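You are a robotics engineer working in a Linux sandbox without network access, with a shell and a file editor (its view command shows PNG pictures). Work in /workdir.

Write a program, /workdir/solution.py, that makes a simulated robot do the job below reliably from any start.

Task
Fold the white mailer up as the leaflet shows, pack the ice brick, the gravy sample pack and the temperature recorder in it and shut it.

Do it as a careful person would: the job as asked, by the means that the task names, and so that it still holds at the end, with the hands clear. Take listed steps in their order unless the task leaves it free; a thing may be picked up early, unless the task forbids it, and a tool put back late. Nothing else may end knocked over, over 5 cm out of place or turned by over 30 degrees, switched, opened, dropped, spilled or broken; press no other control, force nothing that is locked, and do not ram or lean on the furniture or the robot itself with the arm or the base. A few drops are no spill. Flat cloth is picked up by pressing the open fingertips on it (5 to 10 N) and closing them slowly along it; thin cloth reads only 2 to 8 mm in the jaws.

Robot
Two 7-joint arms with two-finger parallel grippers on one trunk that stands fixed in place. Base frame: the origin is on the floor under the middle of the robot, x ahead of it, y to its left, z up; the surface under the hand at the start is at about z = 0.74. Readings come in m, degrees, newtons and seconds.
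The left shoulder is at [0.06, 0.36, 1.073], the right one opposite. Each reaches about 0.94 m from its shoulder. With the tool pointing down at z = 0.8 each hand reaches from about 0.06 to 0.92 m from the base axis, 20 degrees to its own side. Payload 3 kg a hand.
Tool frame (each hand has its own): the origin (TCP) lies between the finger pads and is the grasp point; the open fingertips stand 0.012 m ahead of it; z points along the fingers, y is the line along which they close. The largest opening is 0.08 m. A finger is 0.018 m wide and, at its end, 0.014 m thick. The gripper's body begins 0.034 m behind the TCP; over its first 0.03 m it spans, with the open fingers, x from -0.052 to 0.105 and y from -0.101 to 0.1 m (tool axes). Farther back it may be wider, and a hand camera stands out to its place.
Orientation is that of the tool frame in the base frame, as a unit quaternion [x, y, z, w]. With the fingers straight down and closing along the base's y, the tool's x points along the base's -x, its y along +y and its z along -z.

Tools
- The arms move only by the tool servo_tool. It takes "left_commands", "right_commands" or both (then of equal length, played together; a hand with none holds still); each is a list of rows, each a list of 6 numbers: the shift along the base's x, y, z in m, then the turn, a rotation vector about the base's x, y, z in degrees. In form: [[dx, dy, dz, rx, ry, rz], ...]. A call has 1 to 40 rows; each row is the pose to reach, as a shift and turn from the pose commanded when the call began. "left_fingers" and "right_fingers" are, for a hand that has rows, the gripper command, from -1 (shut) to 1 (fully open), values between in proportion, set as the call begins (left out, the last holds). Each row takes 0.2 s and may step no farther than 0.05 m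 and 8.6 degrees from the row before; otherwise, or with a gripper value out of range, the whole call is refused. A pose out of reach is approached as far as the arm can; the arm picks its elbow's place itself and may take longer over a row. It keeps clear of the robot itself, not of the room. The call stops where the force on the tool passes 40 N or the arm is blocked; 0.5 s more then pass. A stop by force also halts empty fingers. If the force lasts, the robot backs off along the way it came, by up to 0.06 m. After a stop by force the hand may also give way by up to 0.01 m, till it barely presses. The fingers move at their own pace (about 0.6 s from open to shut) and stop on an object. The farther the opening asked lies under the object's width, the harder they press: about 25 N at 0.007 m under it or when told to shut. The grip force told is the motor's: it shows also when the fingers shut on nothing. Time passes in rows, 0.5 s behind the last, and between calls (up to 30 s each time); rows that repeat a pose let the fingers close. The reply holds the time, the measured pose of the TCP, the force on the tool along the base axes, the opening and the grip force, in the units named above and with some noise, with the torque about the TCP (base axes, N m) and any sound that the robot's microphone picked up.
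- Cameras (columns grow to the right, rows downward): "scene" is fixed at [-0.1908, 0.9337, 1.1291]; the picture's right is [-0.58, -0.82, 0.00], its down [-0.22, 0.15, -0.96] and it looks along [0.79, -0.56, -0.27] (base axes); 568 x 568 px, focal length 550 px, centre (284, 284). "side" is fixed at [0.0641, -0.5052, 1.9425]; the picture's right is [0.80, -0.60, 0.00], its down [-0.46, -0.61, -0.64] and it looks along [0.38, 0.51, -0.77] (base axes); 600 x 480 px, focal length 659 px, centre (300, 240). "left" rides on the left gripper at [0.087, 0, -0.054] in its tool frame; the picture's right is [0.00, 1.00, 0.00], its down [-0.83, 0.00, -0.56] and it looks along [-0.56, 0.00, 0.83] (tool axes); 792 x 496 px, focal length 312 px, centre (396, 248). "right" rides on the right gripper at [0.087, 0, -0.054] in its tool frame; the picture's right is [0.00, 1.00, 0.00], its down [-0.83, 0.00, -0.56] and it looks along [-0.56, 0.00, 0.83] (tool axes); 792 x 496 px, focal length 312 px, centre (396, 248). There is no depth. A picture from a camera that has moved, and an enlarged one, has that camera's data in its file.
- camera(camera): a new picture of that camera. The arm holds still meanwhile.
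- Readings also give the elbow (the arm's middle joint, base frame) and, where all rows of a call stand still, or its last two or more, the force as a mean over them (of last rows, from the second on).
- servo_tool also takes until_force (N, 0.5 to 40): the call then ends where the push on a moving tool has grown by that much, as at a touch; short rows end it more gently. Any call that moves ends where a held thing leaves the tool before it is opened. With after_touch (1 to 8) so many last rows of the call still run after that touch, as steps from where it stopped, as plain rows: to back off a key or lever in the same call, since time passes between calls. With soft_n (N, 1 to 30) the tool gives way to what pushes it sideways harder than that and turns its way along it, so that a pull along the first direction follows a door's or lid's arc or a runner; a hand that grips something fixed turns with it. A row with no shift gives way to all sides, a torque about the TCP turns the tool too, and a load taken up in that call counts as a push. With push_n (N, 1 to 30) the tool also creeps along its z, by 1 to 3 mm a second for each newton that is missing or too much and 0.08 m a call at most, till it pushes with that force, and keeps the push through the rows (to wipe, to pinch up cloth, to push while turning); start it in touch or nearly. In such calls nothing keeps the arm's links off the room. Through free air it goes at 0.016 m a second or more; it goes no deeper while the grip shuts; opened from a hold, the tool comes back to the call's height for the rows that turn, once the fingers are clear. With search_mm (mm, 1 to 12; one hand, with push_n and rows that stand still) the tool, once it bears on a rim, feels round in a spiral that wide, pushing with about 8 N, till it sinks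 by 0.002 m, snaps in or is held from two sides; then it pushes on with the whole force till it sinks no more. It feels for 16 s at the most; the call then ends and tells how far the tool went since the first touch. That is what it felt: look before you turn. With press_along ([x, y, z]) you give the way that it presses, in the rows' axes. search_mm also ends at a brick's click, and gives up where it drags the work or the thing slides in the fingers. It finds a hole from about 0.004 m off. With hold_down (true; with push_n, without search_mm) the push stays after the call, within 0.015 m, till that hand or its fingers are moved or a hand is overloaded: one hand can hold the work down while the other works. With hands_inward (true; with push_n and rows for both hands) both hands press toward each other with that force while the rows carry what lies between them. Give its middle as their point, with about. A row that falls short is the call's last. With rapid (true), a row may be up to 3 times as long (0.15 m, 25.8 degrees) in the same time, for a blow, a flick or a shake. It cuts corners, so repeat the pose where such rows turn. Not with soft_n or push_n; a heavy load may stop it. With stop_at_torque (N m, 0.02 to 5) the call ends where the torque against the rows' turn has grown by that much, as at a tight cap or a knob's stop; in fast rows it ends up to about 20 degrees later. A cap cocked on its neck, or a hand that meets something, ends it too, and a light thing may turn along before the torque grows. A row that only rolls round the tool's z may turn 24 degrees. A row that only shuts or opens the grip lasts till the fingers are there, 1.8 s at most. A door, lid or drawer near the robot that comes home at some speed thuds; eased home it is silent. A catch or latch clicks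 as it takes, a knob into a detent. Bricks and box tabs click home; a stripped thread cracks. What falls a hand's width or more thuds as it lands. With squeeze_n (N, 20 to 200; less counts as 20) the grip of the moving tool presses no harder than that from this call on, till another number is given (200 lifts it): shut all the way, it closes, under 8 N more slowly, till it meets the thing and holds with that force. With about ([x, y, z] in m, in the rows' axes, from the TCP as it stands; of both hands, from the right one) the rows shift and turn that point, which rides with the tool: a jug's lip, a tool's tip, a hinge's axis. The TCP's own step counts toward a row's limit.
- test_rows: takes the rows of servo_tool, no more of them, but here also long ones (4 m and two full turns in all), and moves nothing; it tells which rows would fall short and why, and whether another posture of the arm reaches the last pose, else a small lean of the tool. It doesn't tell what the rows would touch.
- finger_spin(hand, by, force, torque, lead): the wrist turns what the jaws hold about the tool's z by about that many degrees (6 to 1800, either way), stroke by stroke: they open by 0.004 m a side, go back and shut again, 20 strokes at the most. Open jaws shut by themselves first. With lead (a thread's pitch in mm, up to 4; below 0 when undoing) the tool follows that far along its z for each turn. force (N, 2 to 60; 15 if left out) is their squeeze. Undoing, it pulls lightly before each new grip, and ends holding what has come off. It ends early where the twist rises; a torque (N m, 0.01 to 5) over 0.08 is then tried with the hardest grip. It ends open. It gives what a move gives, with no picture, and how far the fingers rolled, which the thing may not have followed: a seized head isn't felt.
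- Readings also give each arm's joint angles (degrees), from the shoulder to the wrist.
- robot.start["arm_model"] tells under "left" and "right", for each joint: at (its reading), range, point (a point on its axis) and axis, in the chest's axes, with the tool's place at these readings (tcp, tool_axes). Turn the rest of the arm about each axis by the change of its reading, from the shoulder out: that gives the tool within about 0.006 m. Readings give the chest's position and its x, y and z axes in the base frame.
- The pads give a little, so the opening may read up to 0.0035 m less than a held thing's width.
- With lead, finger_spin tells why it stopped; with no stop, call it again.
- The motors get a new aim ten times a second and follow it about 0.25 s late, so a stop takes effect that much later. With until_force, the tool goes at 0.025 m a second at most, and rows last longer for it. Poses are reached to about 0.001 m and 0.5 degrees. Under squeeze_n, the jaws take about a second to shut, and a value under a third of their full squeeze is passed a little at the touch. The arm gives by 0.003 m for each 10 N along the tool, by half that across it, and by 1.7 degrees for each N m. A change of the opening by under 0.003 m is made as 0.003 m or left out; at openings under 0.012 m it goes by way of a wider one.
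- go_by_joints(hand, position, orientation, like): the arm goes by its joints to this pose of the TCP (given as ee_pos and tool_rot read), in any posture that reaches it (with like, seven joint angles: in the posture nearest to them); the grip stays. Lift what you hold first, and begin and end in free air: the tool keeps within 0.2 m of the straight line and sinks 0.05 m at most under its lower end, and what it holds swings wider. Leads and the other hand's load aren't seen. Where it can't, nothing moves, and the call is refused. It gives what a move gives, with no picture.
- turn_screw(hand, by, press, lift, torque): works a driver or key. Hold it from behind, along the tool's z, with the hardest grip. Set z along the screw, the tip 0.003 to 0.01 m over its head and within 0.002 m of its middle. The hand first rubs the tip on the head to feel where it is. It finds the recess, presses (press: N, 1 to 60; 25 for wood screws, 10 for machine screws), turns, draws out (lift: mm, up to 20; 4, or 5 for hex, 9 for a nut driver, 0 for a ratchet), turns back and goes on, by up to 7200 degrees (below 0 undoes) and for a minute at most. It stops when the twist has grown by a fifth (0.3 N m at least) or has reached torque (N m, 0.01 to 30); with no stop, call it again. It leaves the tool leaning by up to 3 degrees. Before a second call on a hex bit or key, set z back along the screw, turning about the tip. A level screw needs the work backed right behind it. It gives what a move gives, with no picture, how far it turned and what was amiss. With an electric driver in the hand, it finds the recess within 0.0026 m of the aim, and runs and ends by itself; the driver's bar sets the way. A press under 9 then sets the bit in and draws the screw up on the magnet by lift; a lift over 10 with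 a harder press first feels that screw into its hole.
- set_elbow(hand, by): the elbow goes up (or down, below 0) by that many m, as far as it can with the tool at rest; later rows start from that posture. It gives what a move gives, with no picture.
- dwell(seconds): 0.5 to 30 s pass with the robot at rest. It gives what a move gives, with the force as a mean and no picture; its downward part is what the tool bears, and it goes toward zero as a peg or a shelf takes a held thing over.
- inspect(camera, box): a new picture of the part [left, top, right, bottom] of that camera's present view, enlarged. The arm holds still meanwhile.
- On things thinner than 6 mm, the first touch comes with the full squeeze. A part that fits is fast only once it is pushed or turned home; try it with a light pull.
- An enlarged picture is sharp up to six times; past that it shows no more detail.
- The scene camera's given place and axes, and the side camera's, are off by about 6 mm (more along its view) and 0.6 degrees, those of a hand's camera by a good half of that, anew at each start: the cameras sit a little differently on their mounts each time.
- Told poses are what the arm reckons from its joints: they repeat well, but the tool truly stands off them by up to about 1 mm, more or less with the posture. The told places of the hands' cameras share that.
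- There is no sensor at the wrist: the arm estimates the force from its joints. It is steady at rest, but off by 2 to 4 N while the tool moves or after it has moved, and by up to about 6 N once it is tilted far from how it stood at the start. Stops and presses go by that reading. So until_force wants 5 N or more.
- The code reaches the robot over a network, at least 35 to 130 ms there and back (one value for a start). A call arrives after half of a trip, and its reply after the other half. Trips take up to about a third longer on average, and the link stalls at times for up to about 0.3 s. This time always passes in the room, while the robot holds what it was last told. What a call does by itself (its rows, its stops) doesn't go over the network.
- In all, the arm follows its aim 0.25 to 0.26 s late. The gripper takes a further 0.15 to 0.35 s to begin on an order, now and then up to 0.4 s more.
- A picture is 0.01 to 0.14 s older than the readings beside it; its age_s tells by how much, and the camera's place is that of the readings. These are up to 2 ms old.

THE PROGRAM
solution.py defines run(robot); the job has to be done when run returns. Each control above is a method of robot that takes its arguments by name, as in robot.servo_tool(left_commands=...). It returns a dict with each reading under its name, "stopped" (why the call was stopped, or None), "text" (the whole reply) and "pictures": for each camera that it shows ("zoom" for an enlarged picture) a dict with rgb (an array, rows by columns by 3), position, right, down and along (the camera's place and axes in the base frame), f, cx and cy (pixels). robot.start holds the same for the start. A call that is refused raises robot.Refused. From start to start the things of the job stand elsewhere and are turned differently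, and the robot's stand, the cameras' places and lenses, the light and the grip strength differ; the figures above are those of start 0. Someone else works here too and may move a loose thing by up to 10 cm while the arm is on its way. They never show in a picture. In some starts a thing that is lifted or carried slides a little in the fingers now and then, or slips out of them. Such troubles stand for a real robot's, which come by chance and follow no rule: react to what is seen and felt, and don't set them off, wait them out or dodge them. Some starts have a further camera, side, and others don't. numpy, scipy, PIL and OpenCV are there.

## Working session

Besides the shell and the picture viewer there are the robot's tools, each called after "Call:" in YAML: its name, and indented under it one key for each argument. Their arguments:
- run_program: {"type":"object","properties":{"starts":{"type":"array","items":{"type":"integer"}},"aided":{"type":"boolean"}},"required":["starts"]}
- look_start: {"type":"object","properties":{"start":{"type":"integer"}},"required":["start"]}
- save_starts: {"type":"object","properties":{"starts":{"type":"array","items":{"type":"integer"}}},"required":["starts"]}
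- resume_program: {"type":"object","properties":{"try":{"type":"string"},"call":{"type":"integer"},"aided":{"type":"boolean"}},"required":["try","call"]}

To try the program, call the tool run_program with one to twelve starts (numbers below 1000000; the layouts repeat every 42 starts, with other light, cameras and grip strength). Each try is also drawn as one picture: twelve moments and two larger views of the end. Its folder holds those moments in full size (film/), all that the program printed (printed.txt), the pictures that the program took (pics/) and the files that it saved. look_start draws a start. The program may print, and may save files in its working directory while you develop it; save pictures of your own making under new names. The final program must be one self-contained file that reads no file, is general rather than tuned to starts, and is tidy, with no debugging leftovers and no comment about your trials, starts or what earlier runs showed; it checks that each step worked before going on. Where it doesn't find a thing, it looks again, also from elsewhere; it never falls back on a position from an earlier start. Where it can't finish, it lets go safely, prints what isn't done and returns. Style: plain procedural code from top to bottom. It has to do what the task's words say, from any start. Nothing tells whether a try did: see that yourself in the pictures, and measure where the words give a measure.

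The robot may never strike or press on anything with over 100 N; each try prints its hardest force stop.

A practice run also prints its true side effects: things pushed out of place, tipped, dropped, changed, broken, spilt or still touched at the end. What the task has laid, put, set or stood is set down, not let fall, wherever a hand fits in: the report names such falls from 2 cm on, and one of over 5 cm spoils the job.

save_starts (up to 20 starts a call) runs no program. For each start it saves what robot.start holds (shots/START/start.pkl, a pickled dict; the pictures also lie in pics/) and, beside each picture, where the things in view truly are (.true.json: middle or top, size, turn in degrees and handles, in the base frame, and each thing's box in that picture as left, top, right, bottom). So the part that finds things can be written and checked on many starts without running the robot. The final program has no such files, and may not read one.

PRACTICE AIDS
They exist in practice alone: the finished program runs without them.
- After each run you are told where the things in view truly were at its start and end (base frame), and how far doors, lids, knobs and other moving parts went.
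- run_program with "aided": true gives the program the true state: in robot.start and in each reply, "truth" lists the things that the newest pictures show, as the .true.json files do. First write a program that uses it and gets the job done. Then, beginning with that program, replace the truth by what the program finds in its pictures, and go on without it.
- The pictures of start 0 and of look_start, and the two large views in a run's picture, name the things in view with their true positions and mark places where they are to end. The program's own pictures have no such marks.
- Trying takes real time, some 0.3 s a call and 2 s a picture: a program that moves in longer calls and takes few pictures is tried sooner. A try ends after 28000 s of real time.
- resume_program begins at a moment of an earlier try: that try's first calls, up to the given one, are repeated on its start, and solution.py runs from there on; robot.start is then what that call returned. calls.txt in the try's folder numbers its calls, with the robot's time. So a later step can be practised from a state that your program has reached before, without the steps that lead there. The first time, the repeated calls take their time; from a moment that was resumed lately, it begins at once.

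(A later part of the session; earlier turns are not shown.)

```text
truly, parts that move: white mailer left back ear turns from 90 (shut) to 0 (open) degrees: 0 at the start, -58.9 to 138 on the way, 89.5 at the end; white mailer left wall top turns from 90 (shut) to 0 (open) degrees: 0 at the start, -0.5 to 99.7 on the way, 87.8 at the end; white mailer left inner wall turns from 90 (shut) to 0 (open) degrees: 0 at the start, 0 to 106.5 on the way, 91.6 at the end; white mailer left outer wall turns from 90 (shut) to 0 (open) degrees: -0 at the start, -0.7 to 90.4 on the way, 89.6 at the end; white mailer left lid wing turns from 90 (shut) to 0 (open) degrees: 0 at the start, 0 to 156.3 on the way, 92.9 at the end; white mailer back wall turns from 90 (shut) to 0 (open) degrees: -0 at the start, -0 to 156.2 on the way, 90.9 at the end; white mailer left front ear turns from 90 (shut) to 0 (open) degrees: -0 at the start, -0 to 145.8 on the way, 89.5 at the end; white mailer lid turns from 90 (shut) to 0 (open) degrees: -0 at the start, -0.8 to 91.4 on the way, 91.4 at the end
The mailer is folded, packed and shut.

start 23: the program ran to its end; ended at 1254 s after 458 calls; force stops 0; side effects: none; picture: runs/088_start23/film.png
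truly, at the start (base frame, m): white mailer middle [0.544, 0.305, 0.741], turned -103.0 degrees; ice brick middle [0.507, -0.107, 0.748], turned -28.0 degrees; white mailer inside top [0.548, 0.304, 0.743], turned -103.0 degrees; gravy sample pack middle [0.654, -0.045, 0.748], turned 4.0 degrees; temperature recorder middle [0.662, 0.064, 0.748], turned -71.0 degrees; white mailer left front ear middle [0.481, 0.443, 0.741], turned to -0.0 degrees (shut 90.0, open 0.0); white mailer left outer wall middle [0.573, 0.434, 0.741], turned to -0.0 degrees (shut 90.0, open 0.0); white mailer left wall top middle [0.582, 0.471, 0.741], turned to 0.0 degrees (shut 90.0, open 0.0); white mailer left inner wall middle [0.59, 0.508, 0.741], turned to 0.0 degrees (shut 90.0, open 0.0); white mailer front wall middle [0.453, 0.325, 0.741], turned to 0.0 degrees (shut 90.0, open 0.0); white mailer left back ear middle [0.661, 0.403, 0.741], turned to 0.0 degrees (shut 90.0, open 0.0); white mailer back wall middle [0.635, 0.284, 0.741], turned to -0.0 degrees (shut 90.0, open 0.0); white mailer right front ear middle [0.427, 0.207, 0.741], turned to -0.0 degrees (shut 90.0, open 0.0); white mailer left lid wing middle [0.75, 0.374, 0.741], turned to 0.0 degrees (shut 90.0, open 0.0); white mailer right outer wall middle [0.515, 0.175, 0.741], turned to -0.0 degrees (shut 90.0, open 0.0); white mailer lid middle [0.725, 0.264, 0.741], turned to -0.0 degrees (shut 90.0, open 0.0)
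truly, at the end (base frame, m): white mailer middle [0.559, 0.089, 0.741], turned -92.0 degrees; ice brick middle [0.562, 0.107, 0.751], turned -1.0 degrees; white mailer inside top [0.563, 0.089, 0.743], turned -92.0 degrees; gravy sample pack middle [0.562, 0.05, 0.751], turned 2.0 degrees; temperature recorder middle [0.563, 0.089, 0.768], turned 177.0 degrees; white mailer left wall top middle [0.563, 0.184, 0.811], turned to 89.1 degrees (shut 90.0, open 0.0); white mailer left front ear middle [0.53, 0.185, 0.775], turned to 89.5 degrees (shut 90.0, open 0.0); white mailer left outer wall middle [0.563, 0.187, 0.776], turned to 89.6 degrees (shut 90.0, open 0.0); white mailer left lid wing middle [0.564, 0.175, 0.782], turned to 91.3 degrees (shut 90.0, open 0.0); white mailer left inner wall middle [0.562, 0.18, 0.777], turned to 90.3 degrees (shut 90.0, open 0.0); white mailer left back ear middle [0.595, 0.183, 0.774], turned to 89.5 degrees (shut 90.0, open 0.0); white mailer lid middle [0.559, 0.089, 0.808], turned to 91.4 degrees (shut 90.0, open 0.0); white mailer front wall middle [0.499, 0.091, 0.776], turned to 89.4 degrees (shut 90.0, open 0.0); white mailer tuck flap middle [0.502, 0.091, 0.775], turned to 88.2 degrees (shut 90.0, open 0.0)
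truly, parts that move: white mailer left front ear turns from 90 (shut) to 0 (open) degrees: -0 at the start, -0 to 148 on the way, 89.5 at the end; white mailer left outer wall turns from 90 (shut) to 0 (open) degrees: -0 at the start, -0.8 to 90.8 on the way, 89.6 at the end; white mailer left wall top turns from 90 (shut) to 0 (open) degrees: 0 at the start, -0.5 to 99.4 on the way, 89.1 at the end; white mailer left inner wall turns from 90 (shut) to 0 (open) degrees: 0 at the start, 0 to 107.6 on the way, 90.3 at the end; white mailer front wall turns from 90 (shut) to 0 (open) degrees: 0 at the start, 0 to 108.2 on the way, 89.4 at the end; white mailer left back ear turns from 90 (shut) to 0 (open) degrees: 0 at the start, -57.1 to 139.3 on the way, 89.5 at the end; white mailer back wall turns from 90 (shut) to 0 (open) degrees: -0 at the start, -0 to 155.7 on the way, 90.9 at the end; white mailer right front ear turns from 90 (shut) to 0 (open) degrees: -0 at the start, -0 to 142.5 on the way, 89.5 at the end
The mailer is folded, packed and shut.

start 24: the program ran to its end; ended at 343 s after 174 calls; force stops 1, the hardest at 40 N; side effects: none; picture: runs/088_start24/film.png
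truly, at the start (base frame, m): white mailer middle [0.543, 0.3, 0.741], turned -120.0 degrees; ice brick middle [0.456, -0.079, 0.748], turned -102.0 degrees; white mailer inside top [0.546, 0.298, 0.743], turned -120.0 degrees; gravy sample pack middle [0.592, -0.045, 0.748], turned 60.0 degrees; temperature recorder middle [0.735, -0.112, 0.748], turned -5.0 degrees; white mailer front wall middle [0.463, 0.348, 0.741], turned to 0.0 degrees (shut 90.0, open 0.0); white mailer left front ear middle [0.525, 0.452, 0.741], turned to -0.0 degrees (shut 90.0, open 0.0); white mailer right front ear middle [0.402, 0.242, 0.741], turned to -0.0 degrees (shut 90.0, open 0.0); white mailer left outer wall middle [0.61, 0.415, 0.741], turned to -0.0 degrees (shut 90.0, open 0.0); white mailer right outer wall middle [0.476, 0.186, 0.741], turned to -0.0 degrees (shut 90.0, open 0.0); white mailer back wall middle [0.624, 0.253, 0.741], turned to -0.0 degrees (shut 90.0, open 0.0); white mailer left wall top middle [0.629, 0.448, 0.741], turned to 0.0 degrees (shut 90.0, open 0.0); white mailer right wall top middle [0.457, 0.153, 0.741], turned to 0.0 degrees (shut 90.0, open 0.0); white mailer left back ear middle [0.684, 0.359, 0.741], turned to 0.0 degrees (shut 90.0, open 0.0); white mailer left inner wall middle [0.648, 0.48, 0.741], turned to 0.0 degrees (shut 90.0, open 0.0); white mailer right back ear middle [0.561, 0.149, 0.741], turned to 0.0 degrees (shut 90.0, open 0.0)
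truly, at the end (base frame, m): white mailer middle [0.54, 0.301, 0.741], turned -120.0 degrees; ice brick middle [0.602, -0.249, 0.748], turned 180.0 degrees; white mailer inside top [0.544, 0.299, 0.743], turned -120.0 degrees; gravy sample pack middle [0.754, -0.25, 0.748], turned 0.0 degrees; temperature recorder middle [0.456, -0.25, 0.748], turned -1.0 degrees; white mailer left front ear middle [0.522, 0.452, 0.742], turned to 0.0 degrees (shut 90.0, open 0.0); white mailer front wall middle [0.46, 0.348, 0.742], turned to 0.1 degrees (shut 90.0, open 0.0); white mailer left outer wall middle [0.607, 0.416, 0.742], turned to 0.0 degrees (shut 90.0, open 0.0); white mailer left wall top middle [0.627, 0.448, 0.742], turned to -0.0 degrees (shut 90.0, open 0.0); white mailer left inner wall middle [0.645, 0.48, 0.742], turned to -0.0 degrees (shut 90.0, open 0.0); white mailer right front ear middle [0.399, 0.243, 0.742], turned to -0.0 degrees (shut 90.0, open 0.0); white mailer left back ear middle [0.681, 0.359, 0.742], turned to 0.0 degrees (shut 90.0, open 0.0); white mailer back wall middle [0.621, 0.253, 0.742], turned to 0.0 degrees (shut 90.0, open 0.0); white mailer right outer wall middle [0.473, 0.186, 0.742], turned to 0.0 degrees (shut 90.0, open 0.0); white mailer right wall top middle [0.454, 0.153, 0.742], turned to -0.0 degrees (shut 90.0, open 0.0); white mailer right back ear middle [0.559, 0.15, 0.742], turned to 0.0 degrees (shut 90.0, open 0.0)
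truly, parts that move: white mailer front wall turns from 90 (shut) to 0 (open) degrees: 0 at the start, 0 to 0.1 on the way, 0.1 at the end; white mailer left front ear turns from 90 (shut) to 0 (open) degrees: -0 at the start, -0 to -0 on the way, 0 at the end; white mailer right front ear turns from 90 (shut) to 0 (open) degrees: -0 at the start, -0 to -0 on the way, -0 at the end; white mailer left outer wall turns from 90 (shut) to 0 (open) degrees: -0 at the start, -0 to -0 on the way, 0 at the end; white mailer right outer wall turns from 90 (shut) to 0 (open) degrees: -0 at the start, -0 to -0 on the way, 0 at the end; white mailer back wall turns from 90 (shut) to 0 (open) degrees: -0 at the start, -0 to -0 on the way, 0 at the end; white mailer left wall top turns from 90 (shut) to 0 (open) degrees: 0 at the start, 0 to 0 on the way, -0 at the end; white mailer right wall top turns from 90 (shut) to 0 (open) degrees: 0 at the start, 0 to 0 on the way, -0 at the end
Setback: the gravy sample pack is not in the fingers
Setback: stopped in row 5 (left hand): the force on the tool passed its limit at 40 N (the readings are from after the stop); the commanded pose is now the measured one
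Setback: the right hand cannot get there
Setback: the right hand cannot get there
Setback: the right hand cannot get there
Setback: the right hand cannot get there
Stopped: five attempts failed. Not done: the front wall, the back crease, the back wall, the right ears, the left ears, the left outer wall, the right outer wall, the right inner wall, the left inner wall, standing the tray for packing, packing the ice brick, packing the gravy sample pack, packing the temperature recorder, settling the contents, the tuck flap, the right wing, the left wing, shutting the lid.

start 25: the program ran to its end; ended at 1243 s after 484 calls; force stops 0; side effects: none; picture: runs/088_start25/film.png
truly, at the start (base frame, m): white mailer middle [0.515, 0.158, 0.741], turned -90.0 degrees; ice brick middle [0.478, -0.156, 0.748], turned 168.0 degrees; white mailer inside top [0.519, 0.158, 0.743], turned -90.0 degrees; gravy sample pack middle [0.645, -0.054, 0.748], turned -18.0 degrees; temperature recorder middle [0.563, -0.3, 0.748], turned 179.0 degrees; white mailer back wall middle [0.609, 0.158, 0.741], turned to -0.0 degrees (shut 90.0, open 0.0); white mailer lid middle [0.701, 0.157, 0.741], turned to -0.0 degrees (shut 90.0, open 0.0); white mailer right inner wall middle [0.514, -0.05, 0.741], turned to 0.0 degrees (shut 90.0, open 0.0); white mailer left back ear middle [0.608, 0.279, 0.741], turned to 0.0 degrees (shut 90.0, open 0.0); white mailer left lid wing middle [0.701, 0.27, 0.741], turned to 0.0 degrees (shut 90.0, open 0.0); white mailer right wall top middle [0.514, -0.013, 0.741], turned to 0.0 degrees (shut 90.0, open 0.0); white mailer left outer wall middle [0.516, 0.291, 0.741], turned to -0.0 degrees (shut 90.0, open 0.0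); white mailer tuck flap middle [0.789, 0.156, 0.741], turned to -0.0 degrees (shut 90.0, open 0.0); white mailer right back ear middle [0.606, 0.036, 0.741], turned to 0.0 degrees (shut 90.0, open 0.0); white mailer right lid wing middle [0.7, 0.044, 0.741], turned to 0.0 degrees (shut 90.0, open 0.0); white mailer left wall top middle [0.516, 0.329, 0.741], turned to 0.0 degrees (shut 90.0, open 0.0)
truly, at the end (base frame, m): white mailer middle [0.547, 0.083, 0.741], turned -90.0 degrees; ice brick middle [0.549, 0.112, 0.751], turned -180.0 degrees; white mailer inside top [0.551, 0.083, 0.743], turned -90.0 degrees; gravy sample pack middle [0.55, 0.055, 0.751], turned 0.0 degrees; temperature recorder middle [0.55, 0.083, 0.768], turned -180.0 degrees; white mailer left wall top middle [0.547, 0.178, 0.811], turned to 88.7 degrees (shut 90.0, open 0.0); white mailer left front ear middle [0.514, 0.178, 0.775], turned to 89.5 degrees (shut 90.0, open 0.0); white mailer left outer wall middle [0.547, 0.181, 0.776], turned to 89.6 degrees (shut 90.0, open 0.0); white mailer left lid wing middle [0.548, 0.169, 0.782], turned to 92.5 degrees (shut 90.0, open 0.0); white mailer left inner wall middle [0.547, 0.174, 0.777], turned to 90.7 degrees (shut 90.0, open 0.0); white mailer left back ear middle [0.579, 0.178, 0.774], turned to 89.5 degrees (shut 90.0, open 0.0); white mailer lid middle [0.548, 0.083, 0.808], turned to 91.4 degrees (shut 90.0, open 0.0); white mailer front wall middle [0.488, 0.083, 0.776], turned to 89.4 degrees (shut 90.0, open 0.0); white mailer tuck flap middle [0.491, 0.083, 0.775], turned to 88.2 degrees (shut 90.0, open 0.0); white mailer back wall middle [0.606, 0.083, 0.776], turned to 90.9 degrees (shut 90.0, open 0.0)
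truly, parts that move: white mailer back wall turns from 90 (shut) to 0 (open) degrees: -0 at the start, -0 to 155.3 on the way, 90.9 at the end; white mailer lid turns from 90 (shut) to 0 (open) degrees: -0 at the start, -1.5 to 91.4 on the way, 91.4 at the end; white mailer right inner wall turns from 90 (shut) to 0 (open) degrees: 0 at the start, 0 to 109.6 on the way, 93.1 at the end; white mailer left back ear turns from 90 (shut) to 0 (open) degrees: 0 at the start, -55.9 to 137.6 on the way, 89.5 at the end; white mailer left lid wing turns from 90 (shut) to 0 (open) degrees: 0 at the start, 0 to 155.5 on the way, 92.5 at the end; white mailer right wall top turns from 90 (shut) to 0 (open) degrees: 0 at the start, 0 to 99.3 on the way, 86.3 at the end; white mailer left outer wall turns from 90 (shut) to 0 (open) degrees: -0 at the start, -0.7 to 90.4 on the way, 89.6 at the end; white mailer tuck flap turns from 90 (shut) to 0 (open) degrees: -0 at the start, -0 to 112 on the way, 88.2 at the end
Setback: stopped in row 3 (right hand): the held thing left the tool; the commanded pose is now the measured one
The mailer is folded, packed and shut.

start 26: the program ran to its end; ended at 1191 s after 454 calls; force stops 0; side effects: none; picture: runs/088_start26/film.png
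truly, at the start (base frame, m): white mailer middle [0.361, 0.145, 0.741], turned -89.0 degrees; ice brick middle [0.619, -0.164, 0.748], turned -163.0 degrees; white mailer inside top [0.365, 0.145, 0.743], turned -89.0 degrees; gravy sample pack middle [0.434, -0.187, 0.748], turned 98.0 degrees; temperature recorder middle [0.424, -0.334, 0.748], turned 142.0 degrees; white mailer left lid wing middle [0.545, 0.261, 0.741], turned to 0.0 degrees (shut 90.0, open 0.0); white mailer lid middle [0.547, 0.149, 0.741], turned to -0.0 degrees (shut 90.0, open 0.0); white mailer tuck flap middle [0.635, 0.151, 0.741], turned to -0.0 degrees (shut 90.0, open 0.0); white mailer left back ear middle [0.451, 0.268, 0.741], turned to 0.0 degrees (shut 90.0, open 0.0); white mailer back wall middle [0.455, 0.147, 0.741], turned to -0.0 degrees (shut 90.0, open 0.0); white mailer right lid wing middle [0.549, 0.036, 0.741], turned to 0.0 degrees (shut 90.0, open 0.0); white mailer left outer wall middle [0.359, 0.278, 0.741], turned to -0.0 degrees (shut 90.0, open 0.0); white mailer right back ear middle [0.456, 0.026, 0.741], turned to 0.0 degrees (shut 90.0, open 0.0); white mailer left wall top middle [0.358, 0.316, 0.741], turned to 0.0 degrees (shut 90.0, open 0.0); leaflet middle [0.805, 0.462, 0.873], turned -91.0 degrees; white mailer left inner wall middle [0.357, 0.353, 0.741], turned to 0.0 degrees (shut 90.0, open 0.0)
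truly, at the end (base frame, m): white mailer middle [0.484, 0.082, 0.741], turned -90.0 degrees; ice brick middle [0.486, 0.111, 0.751], turned 180.0 degrees; white mailer inside top [0.488, 0.082, 0.743], turned -90.0 degrees; gravy sample pack middle [0.488, 0.054, 0.751], turned 0.0 degrees; temperature recorder middle [0.486, 0.081, 0.768], turned 179.0 degrees; white mailer left wall top middle [0.484, 0.177, 0.811], turned to 89.0 degrees (shut 90.0, open 0.0); white mailer left outer wall middle [0.484, 0.18, 0.776], turned to 89.6 degrees (shut 90.0, open 0.0); white mailer left front ear middle [0.451, 0.177, 0.775], turned to 89.5 degrees (shut 90.0, open 0.0); white mailer left lid wing middle [0.485, 0.168, 0.782], turned to 91.5 degrees (shut 90.0, open 0.0); white mailer left inner wall middle [0.484, 0.173, 0.777], turned to 90.4 degrees (shut 90.0, open 0.0); white mailer left back ear middle [0.516, 0.177, 0.774], turned to 89.5 degrees (shut 90.0, open 0.0); leaflet middle [0.823, 0.454, 0.873], turned -86.0 degrees; white mailer lid middle [0.484, 0.082, 0.808], turned to 91.3 degrees (shut 90.0, open 0.0); white mailer front wall middle [0.424, 0.082, 0.776], turned to 89.3 degrees (shut 90.0, open 0.0); white mailer tuck flap middle [0.427, 0.082, 0.775], turned to 88.4 degrees (shut 90.0, open 0.0); white mailer back wall middle [0.542, 0.081, 0.776], turned to 91.0 degrees (shut 90.0, open 0.0)
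truly, parts that move: white mailer left lid wing turns from 90 (shut) to 0 (open) degrees: 0 at the start, 0 to 156.5 on the way, 91.5 at the end; white mailer lid turns from 90 (shut) to 0 (open) degrees: -0 at the start, -1.2 to 91.3 on the way, 91.3 at the end; white mailer tuck flap turns from 90 (shut) to 0 (open) degrees: -0 at the start, -0 to 112.2 on the way, 88.4 at the end; white mailer left back ear turns from 90 (shut) to 0 (open) degrees: 0 at the start, -55.4 to 138.3 on the way, 89.5 at the end; white mailer back wall turns from 90 (shut) to 0 (open) degrees: -0 at the start, -0 to 155.2 on the way, 91 at the end; white mailer right lid wing turns from 90 (shut) to 0 (open) degrees: 0 at the start, -9.4 to 157.2 on the way, 93.5 at the end; white mailer left outer wall turns from 90 (shut) to 0 (open) degrees: -0 at the start, -0.8 to 90.4 on the way, 89.6 at the end; white mailer right back ear turns from 90 (shut) to 0 (open) degrees: 0 at the start, -55.4 to 132.5 on the way, 89.5 at the end
The mailer is folded, packed and shut.

start 27: the program ran to its end; ended at 1242 s after 481 calls; force stops 0; side effects: none; picture: runs/088_start27/film.png
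truly, at the start (base frame, m): white mailer middle [0.433, 0.249, 0.741], turned -107.0 degrees; ice brick middle [0.447, -0.187, 0.748], turned 57.0 degrees; white mailer inside top [0.436, 0.247, 0.743], turned -107.0 degrees; gravy sample pack middle [0.508, -0.05, 0.748], turned 44.0 degrees; temperature recorder middle [0.72, -0.001, 0.748], turned -158.0 degrees; white mailer left outer wall middle [0.472, 0.376, 0.741], turned to -0.0 degrees (shut 90.0, open 0.0); white mailer left back ear middle [0.557, 0.337, 0.741], turned to 0.0 degrees (shut 90.0, open 0.0); white mailer left wall top middle [0.484, 0.412, 0.741], turned to 0.0 degrees (shut 90.0, open 0.0); white mailer left inner wall middle [0.495, 0.447, 0.741], turned to 0.0 degrees (shut 90.0, open 0.0); white mailer back wall middle [0.522, 0.221, 0.741], turned to -0.0 degrees (shut 90.0, open 0.0); white mailer left front ear middle [0.381, 0.392, 0.741], turned to -0.0 degrees (shut 90.0, open 0.0); white mailer left lid wing middle [0.643, 0.301, 0.741], turned to 0.0 degrees (shut 90.0, open 0.0); white mailer front wall middle [0.344, 0.276, 0.741], turned to 0.0 degrees (shut 90.0, open 0.0); white mailer lid middle [0.61, 0.193, 0.741], turned to -0.0 degrees (shut 90.0, open 0.0); white mailer right back ear middle [0.484, 0.105, 0.741], turned to 0.0 degrees (shut 90.0, open 0.0); white mailer right inner wall middle [0.37, 0.05, 0.741], turned to 0.0 degrees (shut 90.0, open 0.0)
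truly, at the end (base frame, m): white mailer middle [0.556, 0.084, 0.741], turned -91.0 degrees; ice brick middle [0.559, 0.11, 0.751], turned 1.0 degrees; white mailer inside top [0.56, 0.084, 0.743], turned -91.0 degrees; gravy sample pack middle [0.56, 0.055, 0.751], turned -1.0 degrees; temperature recorder middle [0.56, 0.083, 0.768], turned 179.0 degrees; white mailer left wall top middle [0.558, 0.179, 0.811], turned to 88.0 degrees (shut 90.0, open 0.0); white mailer left front ear middle [0.525, 0.18, 0.775], turned to 89.5 degrees (shut 90.0, open 0.0); white mailer left outer wall middle [0.558, 0.182, 0.776], turned to 89.6 degrees (shut 90.0, open 0.0); white mailer left inner wall middle [0.557, 0.175, 0.777], turned to 91.4 degrees (shut 90.0, open 0.0); white mailer left lid wing middle [0.559, 0.17, 0.783], turned to 92.8 degrees (shut 90.0, open 0.0); white mailer left back ear middle [0.59, 0.178, 0.774], turned to 89.5 degrees (shut 90.0, open 0.0); white mailer lid middle [0.556, 0.084, 0.808], turned to 91.3 degrees (shut 90.0, open 0.0); white mailer front wall middle [0.496, 0.085, 0.776], turned to 89.4 degrees (shut 90.0, open 0.0); white mailer tuck flap middle [0.499, 0.085, 0.775], turned to 88.3 degrees (shut 90.0, open 0.0)
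truly, parts that move: white mailer left outer wall turns from 90 (shut) to 0 (open) degrees: -0 at the start, -0.7 to 90.4 on the way, 89.6 at the end; white mailer left back ear turns from 90 (shut) to 0 (open) degrees: 0 at the start, -55 to 137.3 on the way, 89.5 at the end; white mailer left wall top turns from 90 (shut) to 0 (open) degrees: 0 at the start, -0.5 to 99.7 on the way, 88 at the end; white mailer left inner wall turns from 90 (shut) to 0 (open) degrees: 0 at the start, 0 to 109 on the way, 91.4 at the end; white mailer back wall turns from 90 (shut) to 0 (open) degrees: -0 at the start, -0.1 to 155.1 on the way, 91 at the end; white mailer left front ear turns from 90 (shut) to 0 (open) degrees: -0 at the start, -0 to 148.2 on the way, 89.5 at the end; white mailer left lid wing turns from 90 (shut) to 0 (open) degrees: 0 at the start, 0 to 156.1 on the way, 92.8 at the end; white mailer front wall turns from 90 (shut) to 0 (open) degrees: 0 at the start, 0 to 107.9 on the way, 89.4 at the end
Setback: stopped in row 5 (right hand): the held thing left the tool; the commanded pose is now the measured one
The mailer is folded, packed and shut.

start 28: the program ran to its end; ended at 1222 s after 480 calls; force stops 0; side effects: none; picture: runs/088_start28/film.png
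truly, at the start (base frame, m): white mailer middle [0.494, 0.209, 0.741], turned -126.0 degrees; ice brick middle [0.754, -0.099, 0.748], turned -96.0 degrees; white mailer inside top [0.498, 0.206, 0.743], turned -126.0 degrees; gravy sample pack middle [0.426, -0.065, 0.748], turned 113.0 degrees; temperature recorder middle [0.534, -0.162, 0.748], turned 104.0 degrees; white mailer right lid wing middle [0.577, 0.008, 0.741], turned to 0.0 degrees (shut 90.0, open 0.0); white mailer left outer wall middle [0.573, 0.316, 0.741], turned to -0.0 degrees (shut 90.0, open 0.0); white mailer left back ear middle [0.641, 0.252, 0.741], turned to 0.0 degrees (shut 90.0, open 0.0); white mailer left wall top middle [0.596, 0.346, 0.741], turned to 0.0 degrees (shut 90.0, open 0.0); white mailer left inner wall middle [0.618, 0.376, 0.741], turned to 0.0 degrees (shut 90.0, open 0.0); white mailer tuck flap middle [0.715, 0.046, 0.741], turned to -0.0 degrees (shut 90.0, open 0.0); white mailer left front ear middle [0.492, 0.361, 0.741], turned to -0.0 degrees (shut 90.0, open 0.0); white mailer left lid wing middle [0.711, 0.189, 0.741], turned to 0.0 degrees (shut 90.0, open 0.0); white mailer back wall middle [0.57, 0.153, 0.741], turned to -0.0 degrees (shut 90.0, open 0.0); white mailer right back ear middle [0.496, 0.056, 0.741], turned to 0.0 degrees (shut 90.0, open 0.0); white mailer lid middle [0.644, 0.099, 0.741], turned to -0.0 degrees (shut 90.0, open 0.0)
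truly, at the end (base frame, m): white mailer middle [0.551, 0.083, 0.741], turned -90.0 degrees; ice brick middle [0.554, 0.113, 0.751], turned -180.0 degrees; white mailer inside top [0.555, 0.083, 0.743], turned -90.0 degrees; gravy sample pack middle [0.555, 0.057, 0.751], turned 0.0 degrees; temperature recorder middle [0.556, 0.085, 0.768], turned 1.0 degrees; white mailer left wall top middle [0.551, 0.178, 0.811], turned to 86.6 degrees (shut 90.0, open 0.0); white mailer left front ear middle [0.518, 0.178, 0.775], turned to 89.5 degrees (shut 90.0, open 0.0); white mailer left outer wall middle [0.551, 0.181, 0.776], turned to 89.6 degrees (shut 90.0, open 0.0); white mailer left inner wall middle [0.551, 0.174, 0.777], turned to 92.8 degrees (shut 90.0, open 0.0); white mailer left lid wing middle [0.552, 0.168, 0.783], turned to 93.3 degrees (shut 90.0, open 0.0); white mailer left back ear middle [0.583, 0.178, 0.774], turned to 89.5 degrees (shut 90.0, open 0.0); white mailer lid middle [0.552, 0.083, 0.808], turned to 91.4 degrees (shut 90.0, open 0.0); white mailer front wall middle [0.492, 0.082, 0.776], turned to 89.4 degrees (shut 90.0, open 0.0); white mailer tuck flap middle [0.495, 0.082, 0.775], turned to 88.2 degrees (shut 90.0, open 0.0); white mailer back wall middle [0.61, 0.083, 0.776], turned to 90.9 degrees (shut 90.0, open 0.0)
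truly, parts that move: white mailer right lid wing turns from 90 (shut) to 0 (open) degrees: 0 at the start, -1.3 to 156.5 on the way, 93.2 at the end; white mailer left outer wall turns from 90 (shut) to 0 (open) degrees: -0 at the start, -0.8 to 90.4 on the way, 89.6 at the end; white mailer left back ear turns from 90 (shut) to 0 (open) degrees: 0 at the start, -52.9 to 136.5 on the way, 89.5 at the end; white mailer left wall top turns from 90 (shut) to 0 (open) degrees: 0 at the start, -0.4 to 99.7 on the way, 86.6 at the end; white mailer left inner wall turns from 90 (shut) to 0 (open) degrees: 0 at the start, 0 to 109.5 on the way, 92.8 at the end; white mailer tuck flap turns from 90 (shut) to 0 (open) degrees: -0 at the start, -0 to 112.8 on the way, 88.2 at the end; white mailer left front ear turns from 90 (shut) to 0 (open) degrees: -0 at the start, -0 to 146.2 on the way, 89.5 at the end; white mailer left lid wing turns from 90 (shut) to 0 (open) degrees: 0 at the start, 0 to 156.7 on the way, 93.3 at the end
The mailer is folded, packed and shut.

start 29: the program ran to its end; ended at 1337 s after 514 calls; force stops 0; side effects: none; picture: runs/088_start29/film.png
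truly, at the start (base frame, m): white mailer middle [0.568, 0.082, 0.741], turned -109.0 degrees; ice brick middle [0.56, -0.287, 0.748], turned 135.0 degrees; white mailer inside top [0.571, 0.081, 0.743], turned -109.0 degrees; gravy sample pack middle [0.814, -0.18, 0.748], turned 63.0 degrees; temperature recorder middle [0.7, -0.242, 0.748], turned -93.0 degrees; white mailer left back ear middle [0.694, 0.167, 0.741], turned to 0.0 degrees (shut 90.0, open 0.0); white mailer left outer wall middle [0.611, 0.208, 0.741], turned to -0.0 degrees (shut 90.0, open 0.0); white mailer left wall top middle [0.623, 0.243, 0.741], turned to 0.0 degrees (shut 90.0, open 0.0); white mailer left inner wall middle [0.636, 0.279, 0.741], turned to 0.0 degrees (shut 90.0, open 0.0); white mailer left lid wing middle [0.78, 0.128, 0.741], turned to 0.0 degrees (shut 90.0, open 0.0); white mailer back wall middle [0.656, 0.051, 0.741], turned to -0.0 degrees (shut 90.0, open 0.0); white mailer left front ear middle [0.52, 0.227, 0.741], turned to -0.0 degrees (shut 90.0, open 0.0); white mailer right inner wall middle [0.5, -0.115, 0.741], turned to 0.0 degrees (shut 90.0, open 0.0); white mailer lid middle [0.743, 0.021, 0.741], turned to -0.0 degrees (shut 90.0, open 0.0); white mailer front wall middle [0.479, 0.112, 0.741], turned to 0.0 degrees (shut 90.0, open 0.0); white mailer right wall top middle [0.512, -0.08, 0.741], turned to 0.0 degrees (shut 90.0, open 0.0)
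truly, at the end (base frame, m): white mailer middle [0.554, 0.081, 0.741], turned -90.0 degrees; ice brick middle [0.556, 0.107, 0.751], turned -180.0 degrees; white mailer inside top [0.558, 0.081, 0.743], turned -90.0 degrees; gravy sample pack middle [0.555, 0.052, 0.751], turned 0.0 degrees; temperature recorder middle [0.558, 0.08, 0.768], turned 180.0 degrees; white mailer left wall top middle [0.554, 0.176, 0.811], turned to 88.8 degrees (shut 90.0, open 0.0); white mailer left front ear middle [0.521, 0.176, 0.775], turned to 89.5 degrees (shut 90.0, open 0.0); white mailer left outer wall middle [0.554, 0.18, 0.776], turned to 89.6 degrees (shut 90.0, open 0.0); white mailer left inner wall middle [0.554, 0.172, 0.777], turned to 90.6 degrees (shut 90.0, open 0.0); white mailer left lid wing middle [0.555, 0.166, 0.783], turned to 94.3 degrees (shut 90.0, open 0.0); white mailer left back ear middle [0.586, 0.176, 0.774], turned to 89.5 degrees (shut 90.0, open 0.0); white mailer lid middle [0.554, 0.081, 0.808], turned to 91.3 degrees (shut 90.0, open 0.0); white mailer front wall middle [0.494, 0.081, 0.776], turned to 89.4 degrees (shut 90.0, open 0.0); white mailer tuck flap middle [0.497, 0.081, 0.775], turned to 88.3 degrees (shut 90.0, open 0.0)
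truly, parts that move: white mailer left back ear turns from 90 (shut) to 0 (open) degrees: 0 at the start, -54.5 to 138 on the way, 89.5 at the end; white mailer left outer wall turns from 90 (shut) to 0 (open) degrees: -0 at the start, -0.5 to 90.4 on the way, 89.6 at the end; white mailer left wall top turns from 90 (shut) to 0 (open) degrees: 0 at the start, -0.5 to 99.7 on the way, 88.8 at the end; white mailer left inner wall turns from 90 (shut) to 0 (open) degrees: 0 at the start, 0 to 106.6 on the way, 90.6 at the end; white mailer left lid wing turns from 90 (shut) to 0 (open) degrees: 0 at the start, 0 to 157.8 on the way, 94.3 at the end; white mailer back wall turns from 90 (shut) to 0 (open) degrees: -0 at the start, -0 to 154.9 on the way, 91 at the end; white mailer left front ear turns from 90 (shut) to 0 (open) degrees: -0 at the start, -0 to 145.8 on the way, 89.5 at the end; white mailer right inner wall turns from 90 (shut) to 0 (open) degrees: 0 at the start, 0 to 111.4 on the way, 94.2 at the end
Setback: the fingers met something over the ice brick
The mailer is folded, packed and shut.

start 30: the program ran to its end; ended at 1202 s after 464 calls; force stops 0; side effects: none; picture: runs/088_start30/film.png
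truly, at the start (base frame, m): white mailer middle [0.514, 0.239, 0.741], turned -97.0 degrees; ice brick middle [0.39, -0.01, 0.748], turned -83.0 degrees; white mailer inside top [0.518, 0.238, 0.743], turned -97.0 degrees; gravy sample pack middle [0.616, -0.147, 0.748], turned -16.0 degrees; temperature recorder middle [0.618, -0.02, 0.748], turned -166.0 degrees; white mailer front wall middle [0.422, 0.25, 0.741], turned to 0.0 degrees (shut 90.0, open 0.0); white mailer left front ear middle [0.438, 0.371, 0.741], turned to -0.0 degrees (shut 90.0, open 0.0); white mailer left outer wall middle [0.531, 0.371, 0.741], turned to -0.0 degrees (shut 90.0, open 0.0); white mailer left wall top middle [0.536, 0.408, 0.741], turned to 0.0 degrees (shut 90.0, open 0.0); white mailer back wall middle [0.607, 0.227, 0.741], turned to -0.0 degrees (shut 90.0, open 0.0); white mailer left back ear middle [0.621, 0.348, 0.741], turned to 0.0 degrees (shut 90.0, open 0.0); white mailer left inner wall middle [0.54, 0.445, 0.741], turned to 0.0 degrees (shut 90.0, open 0.0); white mailer right front ear middle [0.408, 0.13, 0.741], turned to -0.0 degrees (shut 90.0, open 0.0); white mailer right inner wall middle [0.489, 0.032, 0.741], turned to 0.0 degrees (shut 90.0, open 0.0); white mailer right outer wall middle [0.498, 0.107, 0.741], turned to -0.0 degrees (shut 90.0, open 0.0); white mailer right back ear middle [0.591, 0.107, 0.741], turned to 0.0 degrees (shut 90.0, open 0.0)
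truly, at the end (base frame, m): white mailer middle [0.552, 0.082, 0.741], turned -90.0 degrees; ice brick middle [0.554, 0.112, 0.751], turned -180.0 degrees; white mailer inside top [0.556, 0.083, 0.743], turned -90.0 degrees; gravy sample pack middle [0.555, 0.056, 0.751], turned 0.0 degrees; temperature recorder middle [0.555, 0.083, 0.768], turned -179.0 degrees; white mailer left wall top middle [0.551, 0.178, 0.811], turned to 88.4 degrees (shut 90.0, open 0.0); white mailer left front ear middle [0.518, 0.177, 0.775], turned to 89.5 degrees (shut 90.0, open 0.0); white mailer left outer wall middle [0.551, 0.181, 0.776], turned to 89.6 degrees (shut 90.0, open 0.0); white mailer left inner wall middle [0.551, 0.174, 0.777], turned to 91.0 degrees (shut 90.0, open 0.0); white mailer left lid wing middle [0.553, 0.168, 0.782], turned to 92.7 degrees (shut 90.0, open 0.0); white mailer left back ear middle [0.583, 0.178, 0.774], turned to 89.5 degrees (shut 90.0, open 0.0); white mailer lid middle [0.552, 0.082, 0.808], turned to 91.4 degrees (shut 90.0, open 0.0); white mailer front wall middle [0.492, 0.082, 0.776], turned to 89.4 degrees (shut 90.0, open 0.0); white mailer tuck flap middle [0.495, 0.082, 0.775], turned to 88.2 degrees (shut 90.0, open 0.0)
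truly, parts that move: white mailer front wall turns from 90 (shut) to 0 (open) degrees: 0 at the start, 0 to 108.9 on the way, 89.4 at the end; white mailer left front ear turns from 90 (shut) to 0 (open) degrees: -0 at the start, -0 to 146.3 on the way, 89.5 at the end; white mailer left outer wall turns from 90 (shut) to 0 (open) degrees: -0 at the start, -0.7 to 90.4 on the way, 89.6 at the end; white mailer left wall top turns from 90 (shut) to 0 (open) degrees: 0 at the start, -0.5 to 99.7 on the way, 88.4 at the end; white mailer back wall turns from 90 (shut) to 0 (open) degrees: -0 at the start, -0 to 155.5 on the way, 90.9 at the end; white mailer left back ear turns from 90 (shut) to 0 (open) degrees: 0 at the start, -56.4 to 138 on the way, 89.5 at the end; white mailer left inner wall turns from 90 (shut) to 0 (open) degrees: 0 at the start, 0 to 106.2 on the way, 91 at the end; white mailer right front ear turns from 90 (shut) to 0 (open) degrees: -0 at the start, -0 to 146.2 on the way, 89.5 at the end
The mailer is folded, packed and shut.

start 31: the program ran to its end; ended at 437 s after 212 calls; force stops 2, the hardest at 40 N; side effects: none; picture: runs/088_start31/film.png
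truly, at the start (base frame, m): white mailer middle [0.508, 0.097, 0.741], turned -98.0 degrees; ice brick middle [0.511, -0.283, 0.748], turned 71.0 degrees; white mailer inside top [0.512, 0.097, 0.743], turned -98.0 degrees; gravy sample pack middle [0.623, -0.141, 0.748], turned 111.0 degrees; temperature recorder middle [0.695, -0.317, 0.748], turned 165.0 degrees; white mailer left outer wall middle [0.527, 0.229, 0.741], turned to -0.0 degrees (shut 90.0, open 0.0); white mailer back wall middle [0.601, 0.084, 0.741], turned to -0.0 degrees (shut 90.0, open 0.0); white mailer front wall middle [0.416, 0.111, 0.741], turned to 0.0 degrees (shut 90.0, open 0.0); white mailer left back ear middle [0.617, 0.204, 0.741], turned to 0.0 degrees (shut 90.0, open 0.0); white mailer left front ear middle [0.434, 0.231, 0.741], turned to -0.0 degrees (shut 90.0, open 0.0); white mailer left wall top middle [0.532, 0.267, 0.741], turned to 0.0 degrees (shut 90.0, open 0.0); white mailer left inner wall middle [0.538, 0.303, 0.741], turned to 0.0 degrees (shut 90.0, open 0.0); white mailer right outer wall middle [0.489, -0.034, 0.741], turned to -0.0 degrees (shut 90.0, open 0.0); white mailer lid middle [0.692, 0.071, 0.741], turned to -0.0 degrees (shut 90.0, open 0.0); white mailer left lid wing middle [0.708, 0.183, 0.741], turned to 0.0 degrees (shut 90.0, open 0.0); white mailer right back ear middle [0.582, -0.036, 0.741], turned to 0.0 degrees (shut 90.0, open 0.0)
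truly, at the end (base frame, m): white mailer middle [0.509, 0.099, 0.741], turned -98.0 degrees; ice brick middle [0.511, -0.283, 0.748], turned 71.0 degrees; white mailer inside top [0.513, 0.098, 0.743], turned -98.0 degrees; gravy sample pack middle [0.794, -0.25, 0.748], turned -1.0 degrees; temperature recorder middle [0.695, -0.317, 0.748], turned 165.0 degrees; white mailer left inner wall middle [0.537, 0.305, 0.742], turned to -0.1 degrees (shut 90.0, open 0.0); white mailer left wall top middle [0.532, 0.268, 0.742], turned to -0.1 degrees (shut 90.0, open 0.0); white mailer left front ear middle [0.434, 0.231, 0.742], turned to -0.0 degrees (shut 90.0, open 0.0); white mailer left outer wall middle [0.527, 0.231, 0.742], turned to 0.1 degrees (shut 90.0, open 0.0); white mailer left back ear middle [0.617, 0.207, 0.742], turned to 0.0 degrees (shut 90.0, open 0.0); white mailer right inner wall middle [0.481, -0.107, 0.742], turned to -0.0 degrees (shut 90.0, open 0.0); white mailer front wall middle [0.417, 0.111, 0.742], turned to 0.6 degrees (shut 90.0, open 0.0); white mailer left lid wing middle [0.708, 0.186, 0.742], turned to 0.0 degrees (shut 90.0, open 0.0)
truly, parts that move: white mailer left outer wall turns from 90 (shut) to 0 (open) degrees: -0 at the start, -0 to 0.5 on the way, 0.1 at the end; white mailer back wall turns from 90 (shut) to 0 (open) degrees: -0 at the start, -0 to 0.1 on the way, 0 at the end; white mailer front wall turns from 90 (shut) to 0 (open) degrees: 0 at the start, 0 to 0.6 on the way, 0.6 at the end; white mailer left back ear turns from 90 (shut) to 0 (open) degrees: 0 at the start, 0 to 0 on the way, 0 at the end; white mailer left front ear turns from 90 (shut) to 0 (open) degrees: -0 at the start, -0 to -0 on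 the way, -0 at the end; white mailer left wall top turns from 90 (shut) to 0 (open) degrees: 0 at the start, -0.1 to 0 on the way, -0.1 at the end; white mailer left inner wall turns from 90 (shut) to 0 (open) degrees: 0 at the start, -0.1 to 0 on the way, -0.1 at the end; white mailer right outer wall turns from 90 (shut) to 0 (open) degrees: -0 at the start, -0 to -0 on the way, 0 at the end
Setback: stopped in row 8 (left hand): the force on the tool passed its limit at 40 N (the readings are from after the stop); the commanded pose is now the measured one
Setback: the front wall slips off the fingers
Setback: the front wall slips off the fingers
Setback: stopped in row 15 (left hand): the force on the tool passed its limit at 40 N (the readings are from after the stop); the commanded pose is now the measured one
Setback: the front wall slips off the fingers
Stopped: five attempts failed. Not done: the front wall, the back crease, the back wall, the right ears, the left ears, the left outer wall, the right outer wall, the right inner wall, the left inner wall, standing the tray for packing, packing the ice brick, packing the gravy sample pack, packing the temperature recorder, settling the contents, the tuck flap, the right wing, the left wing, shutting the lid.
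```

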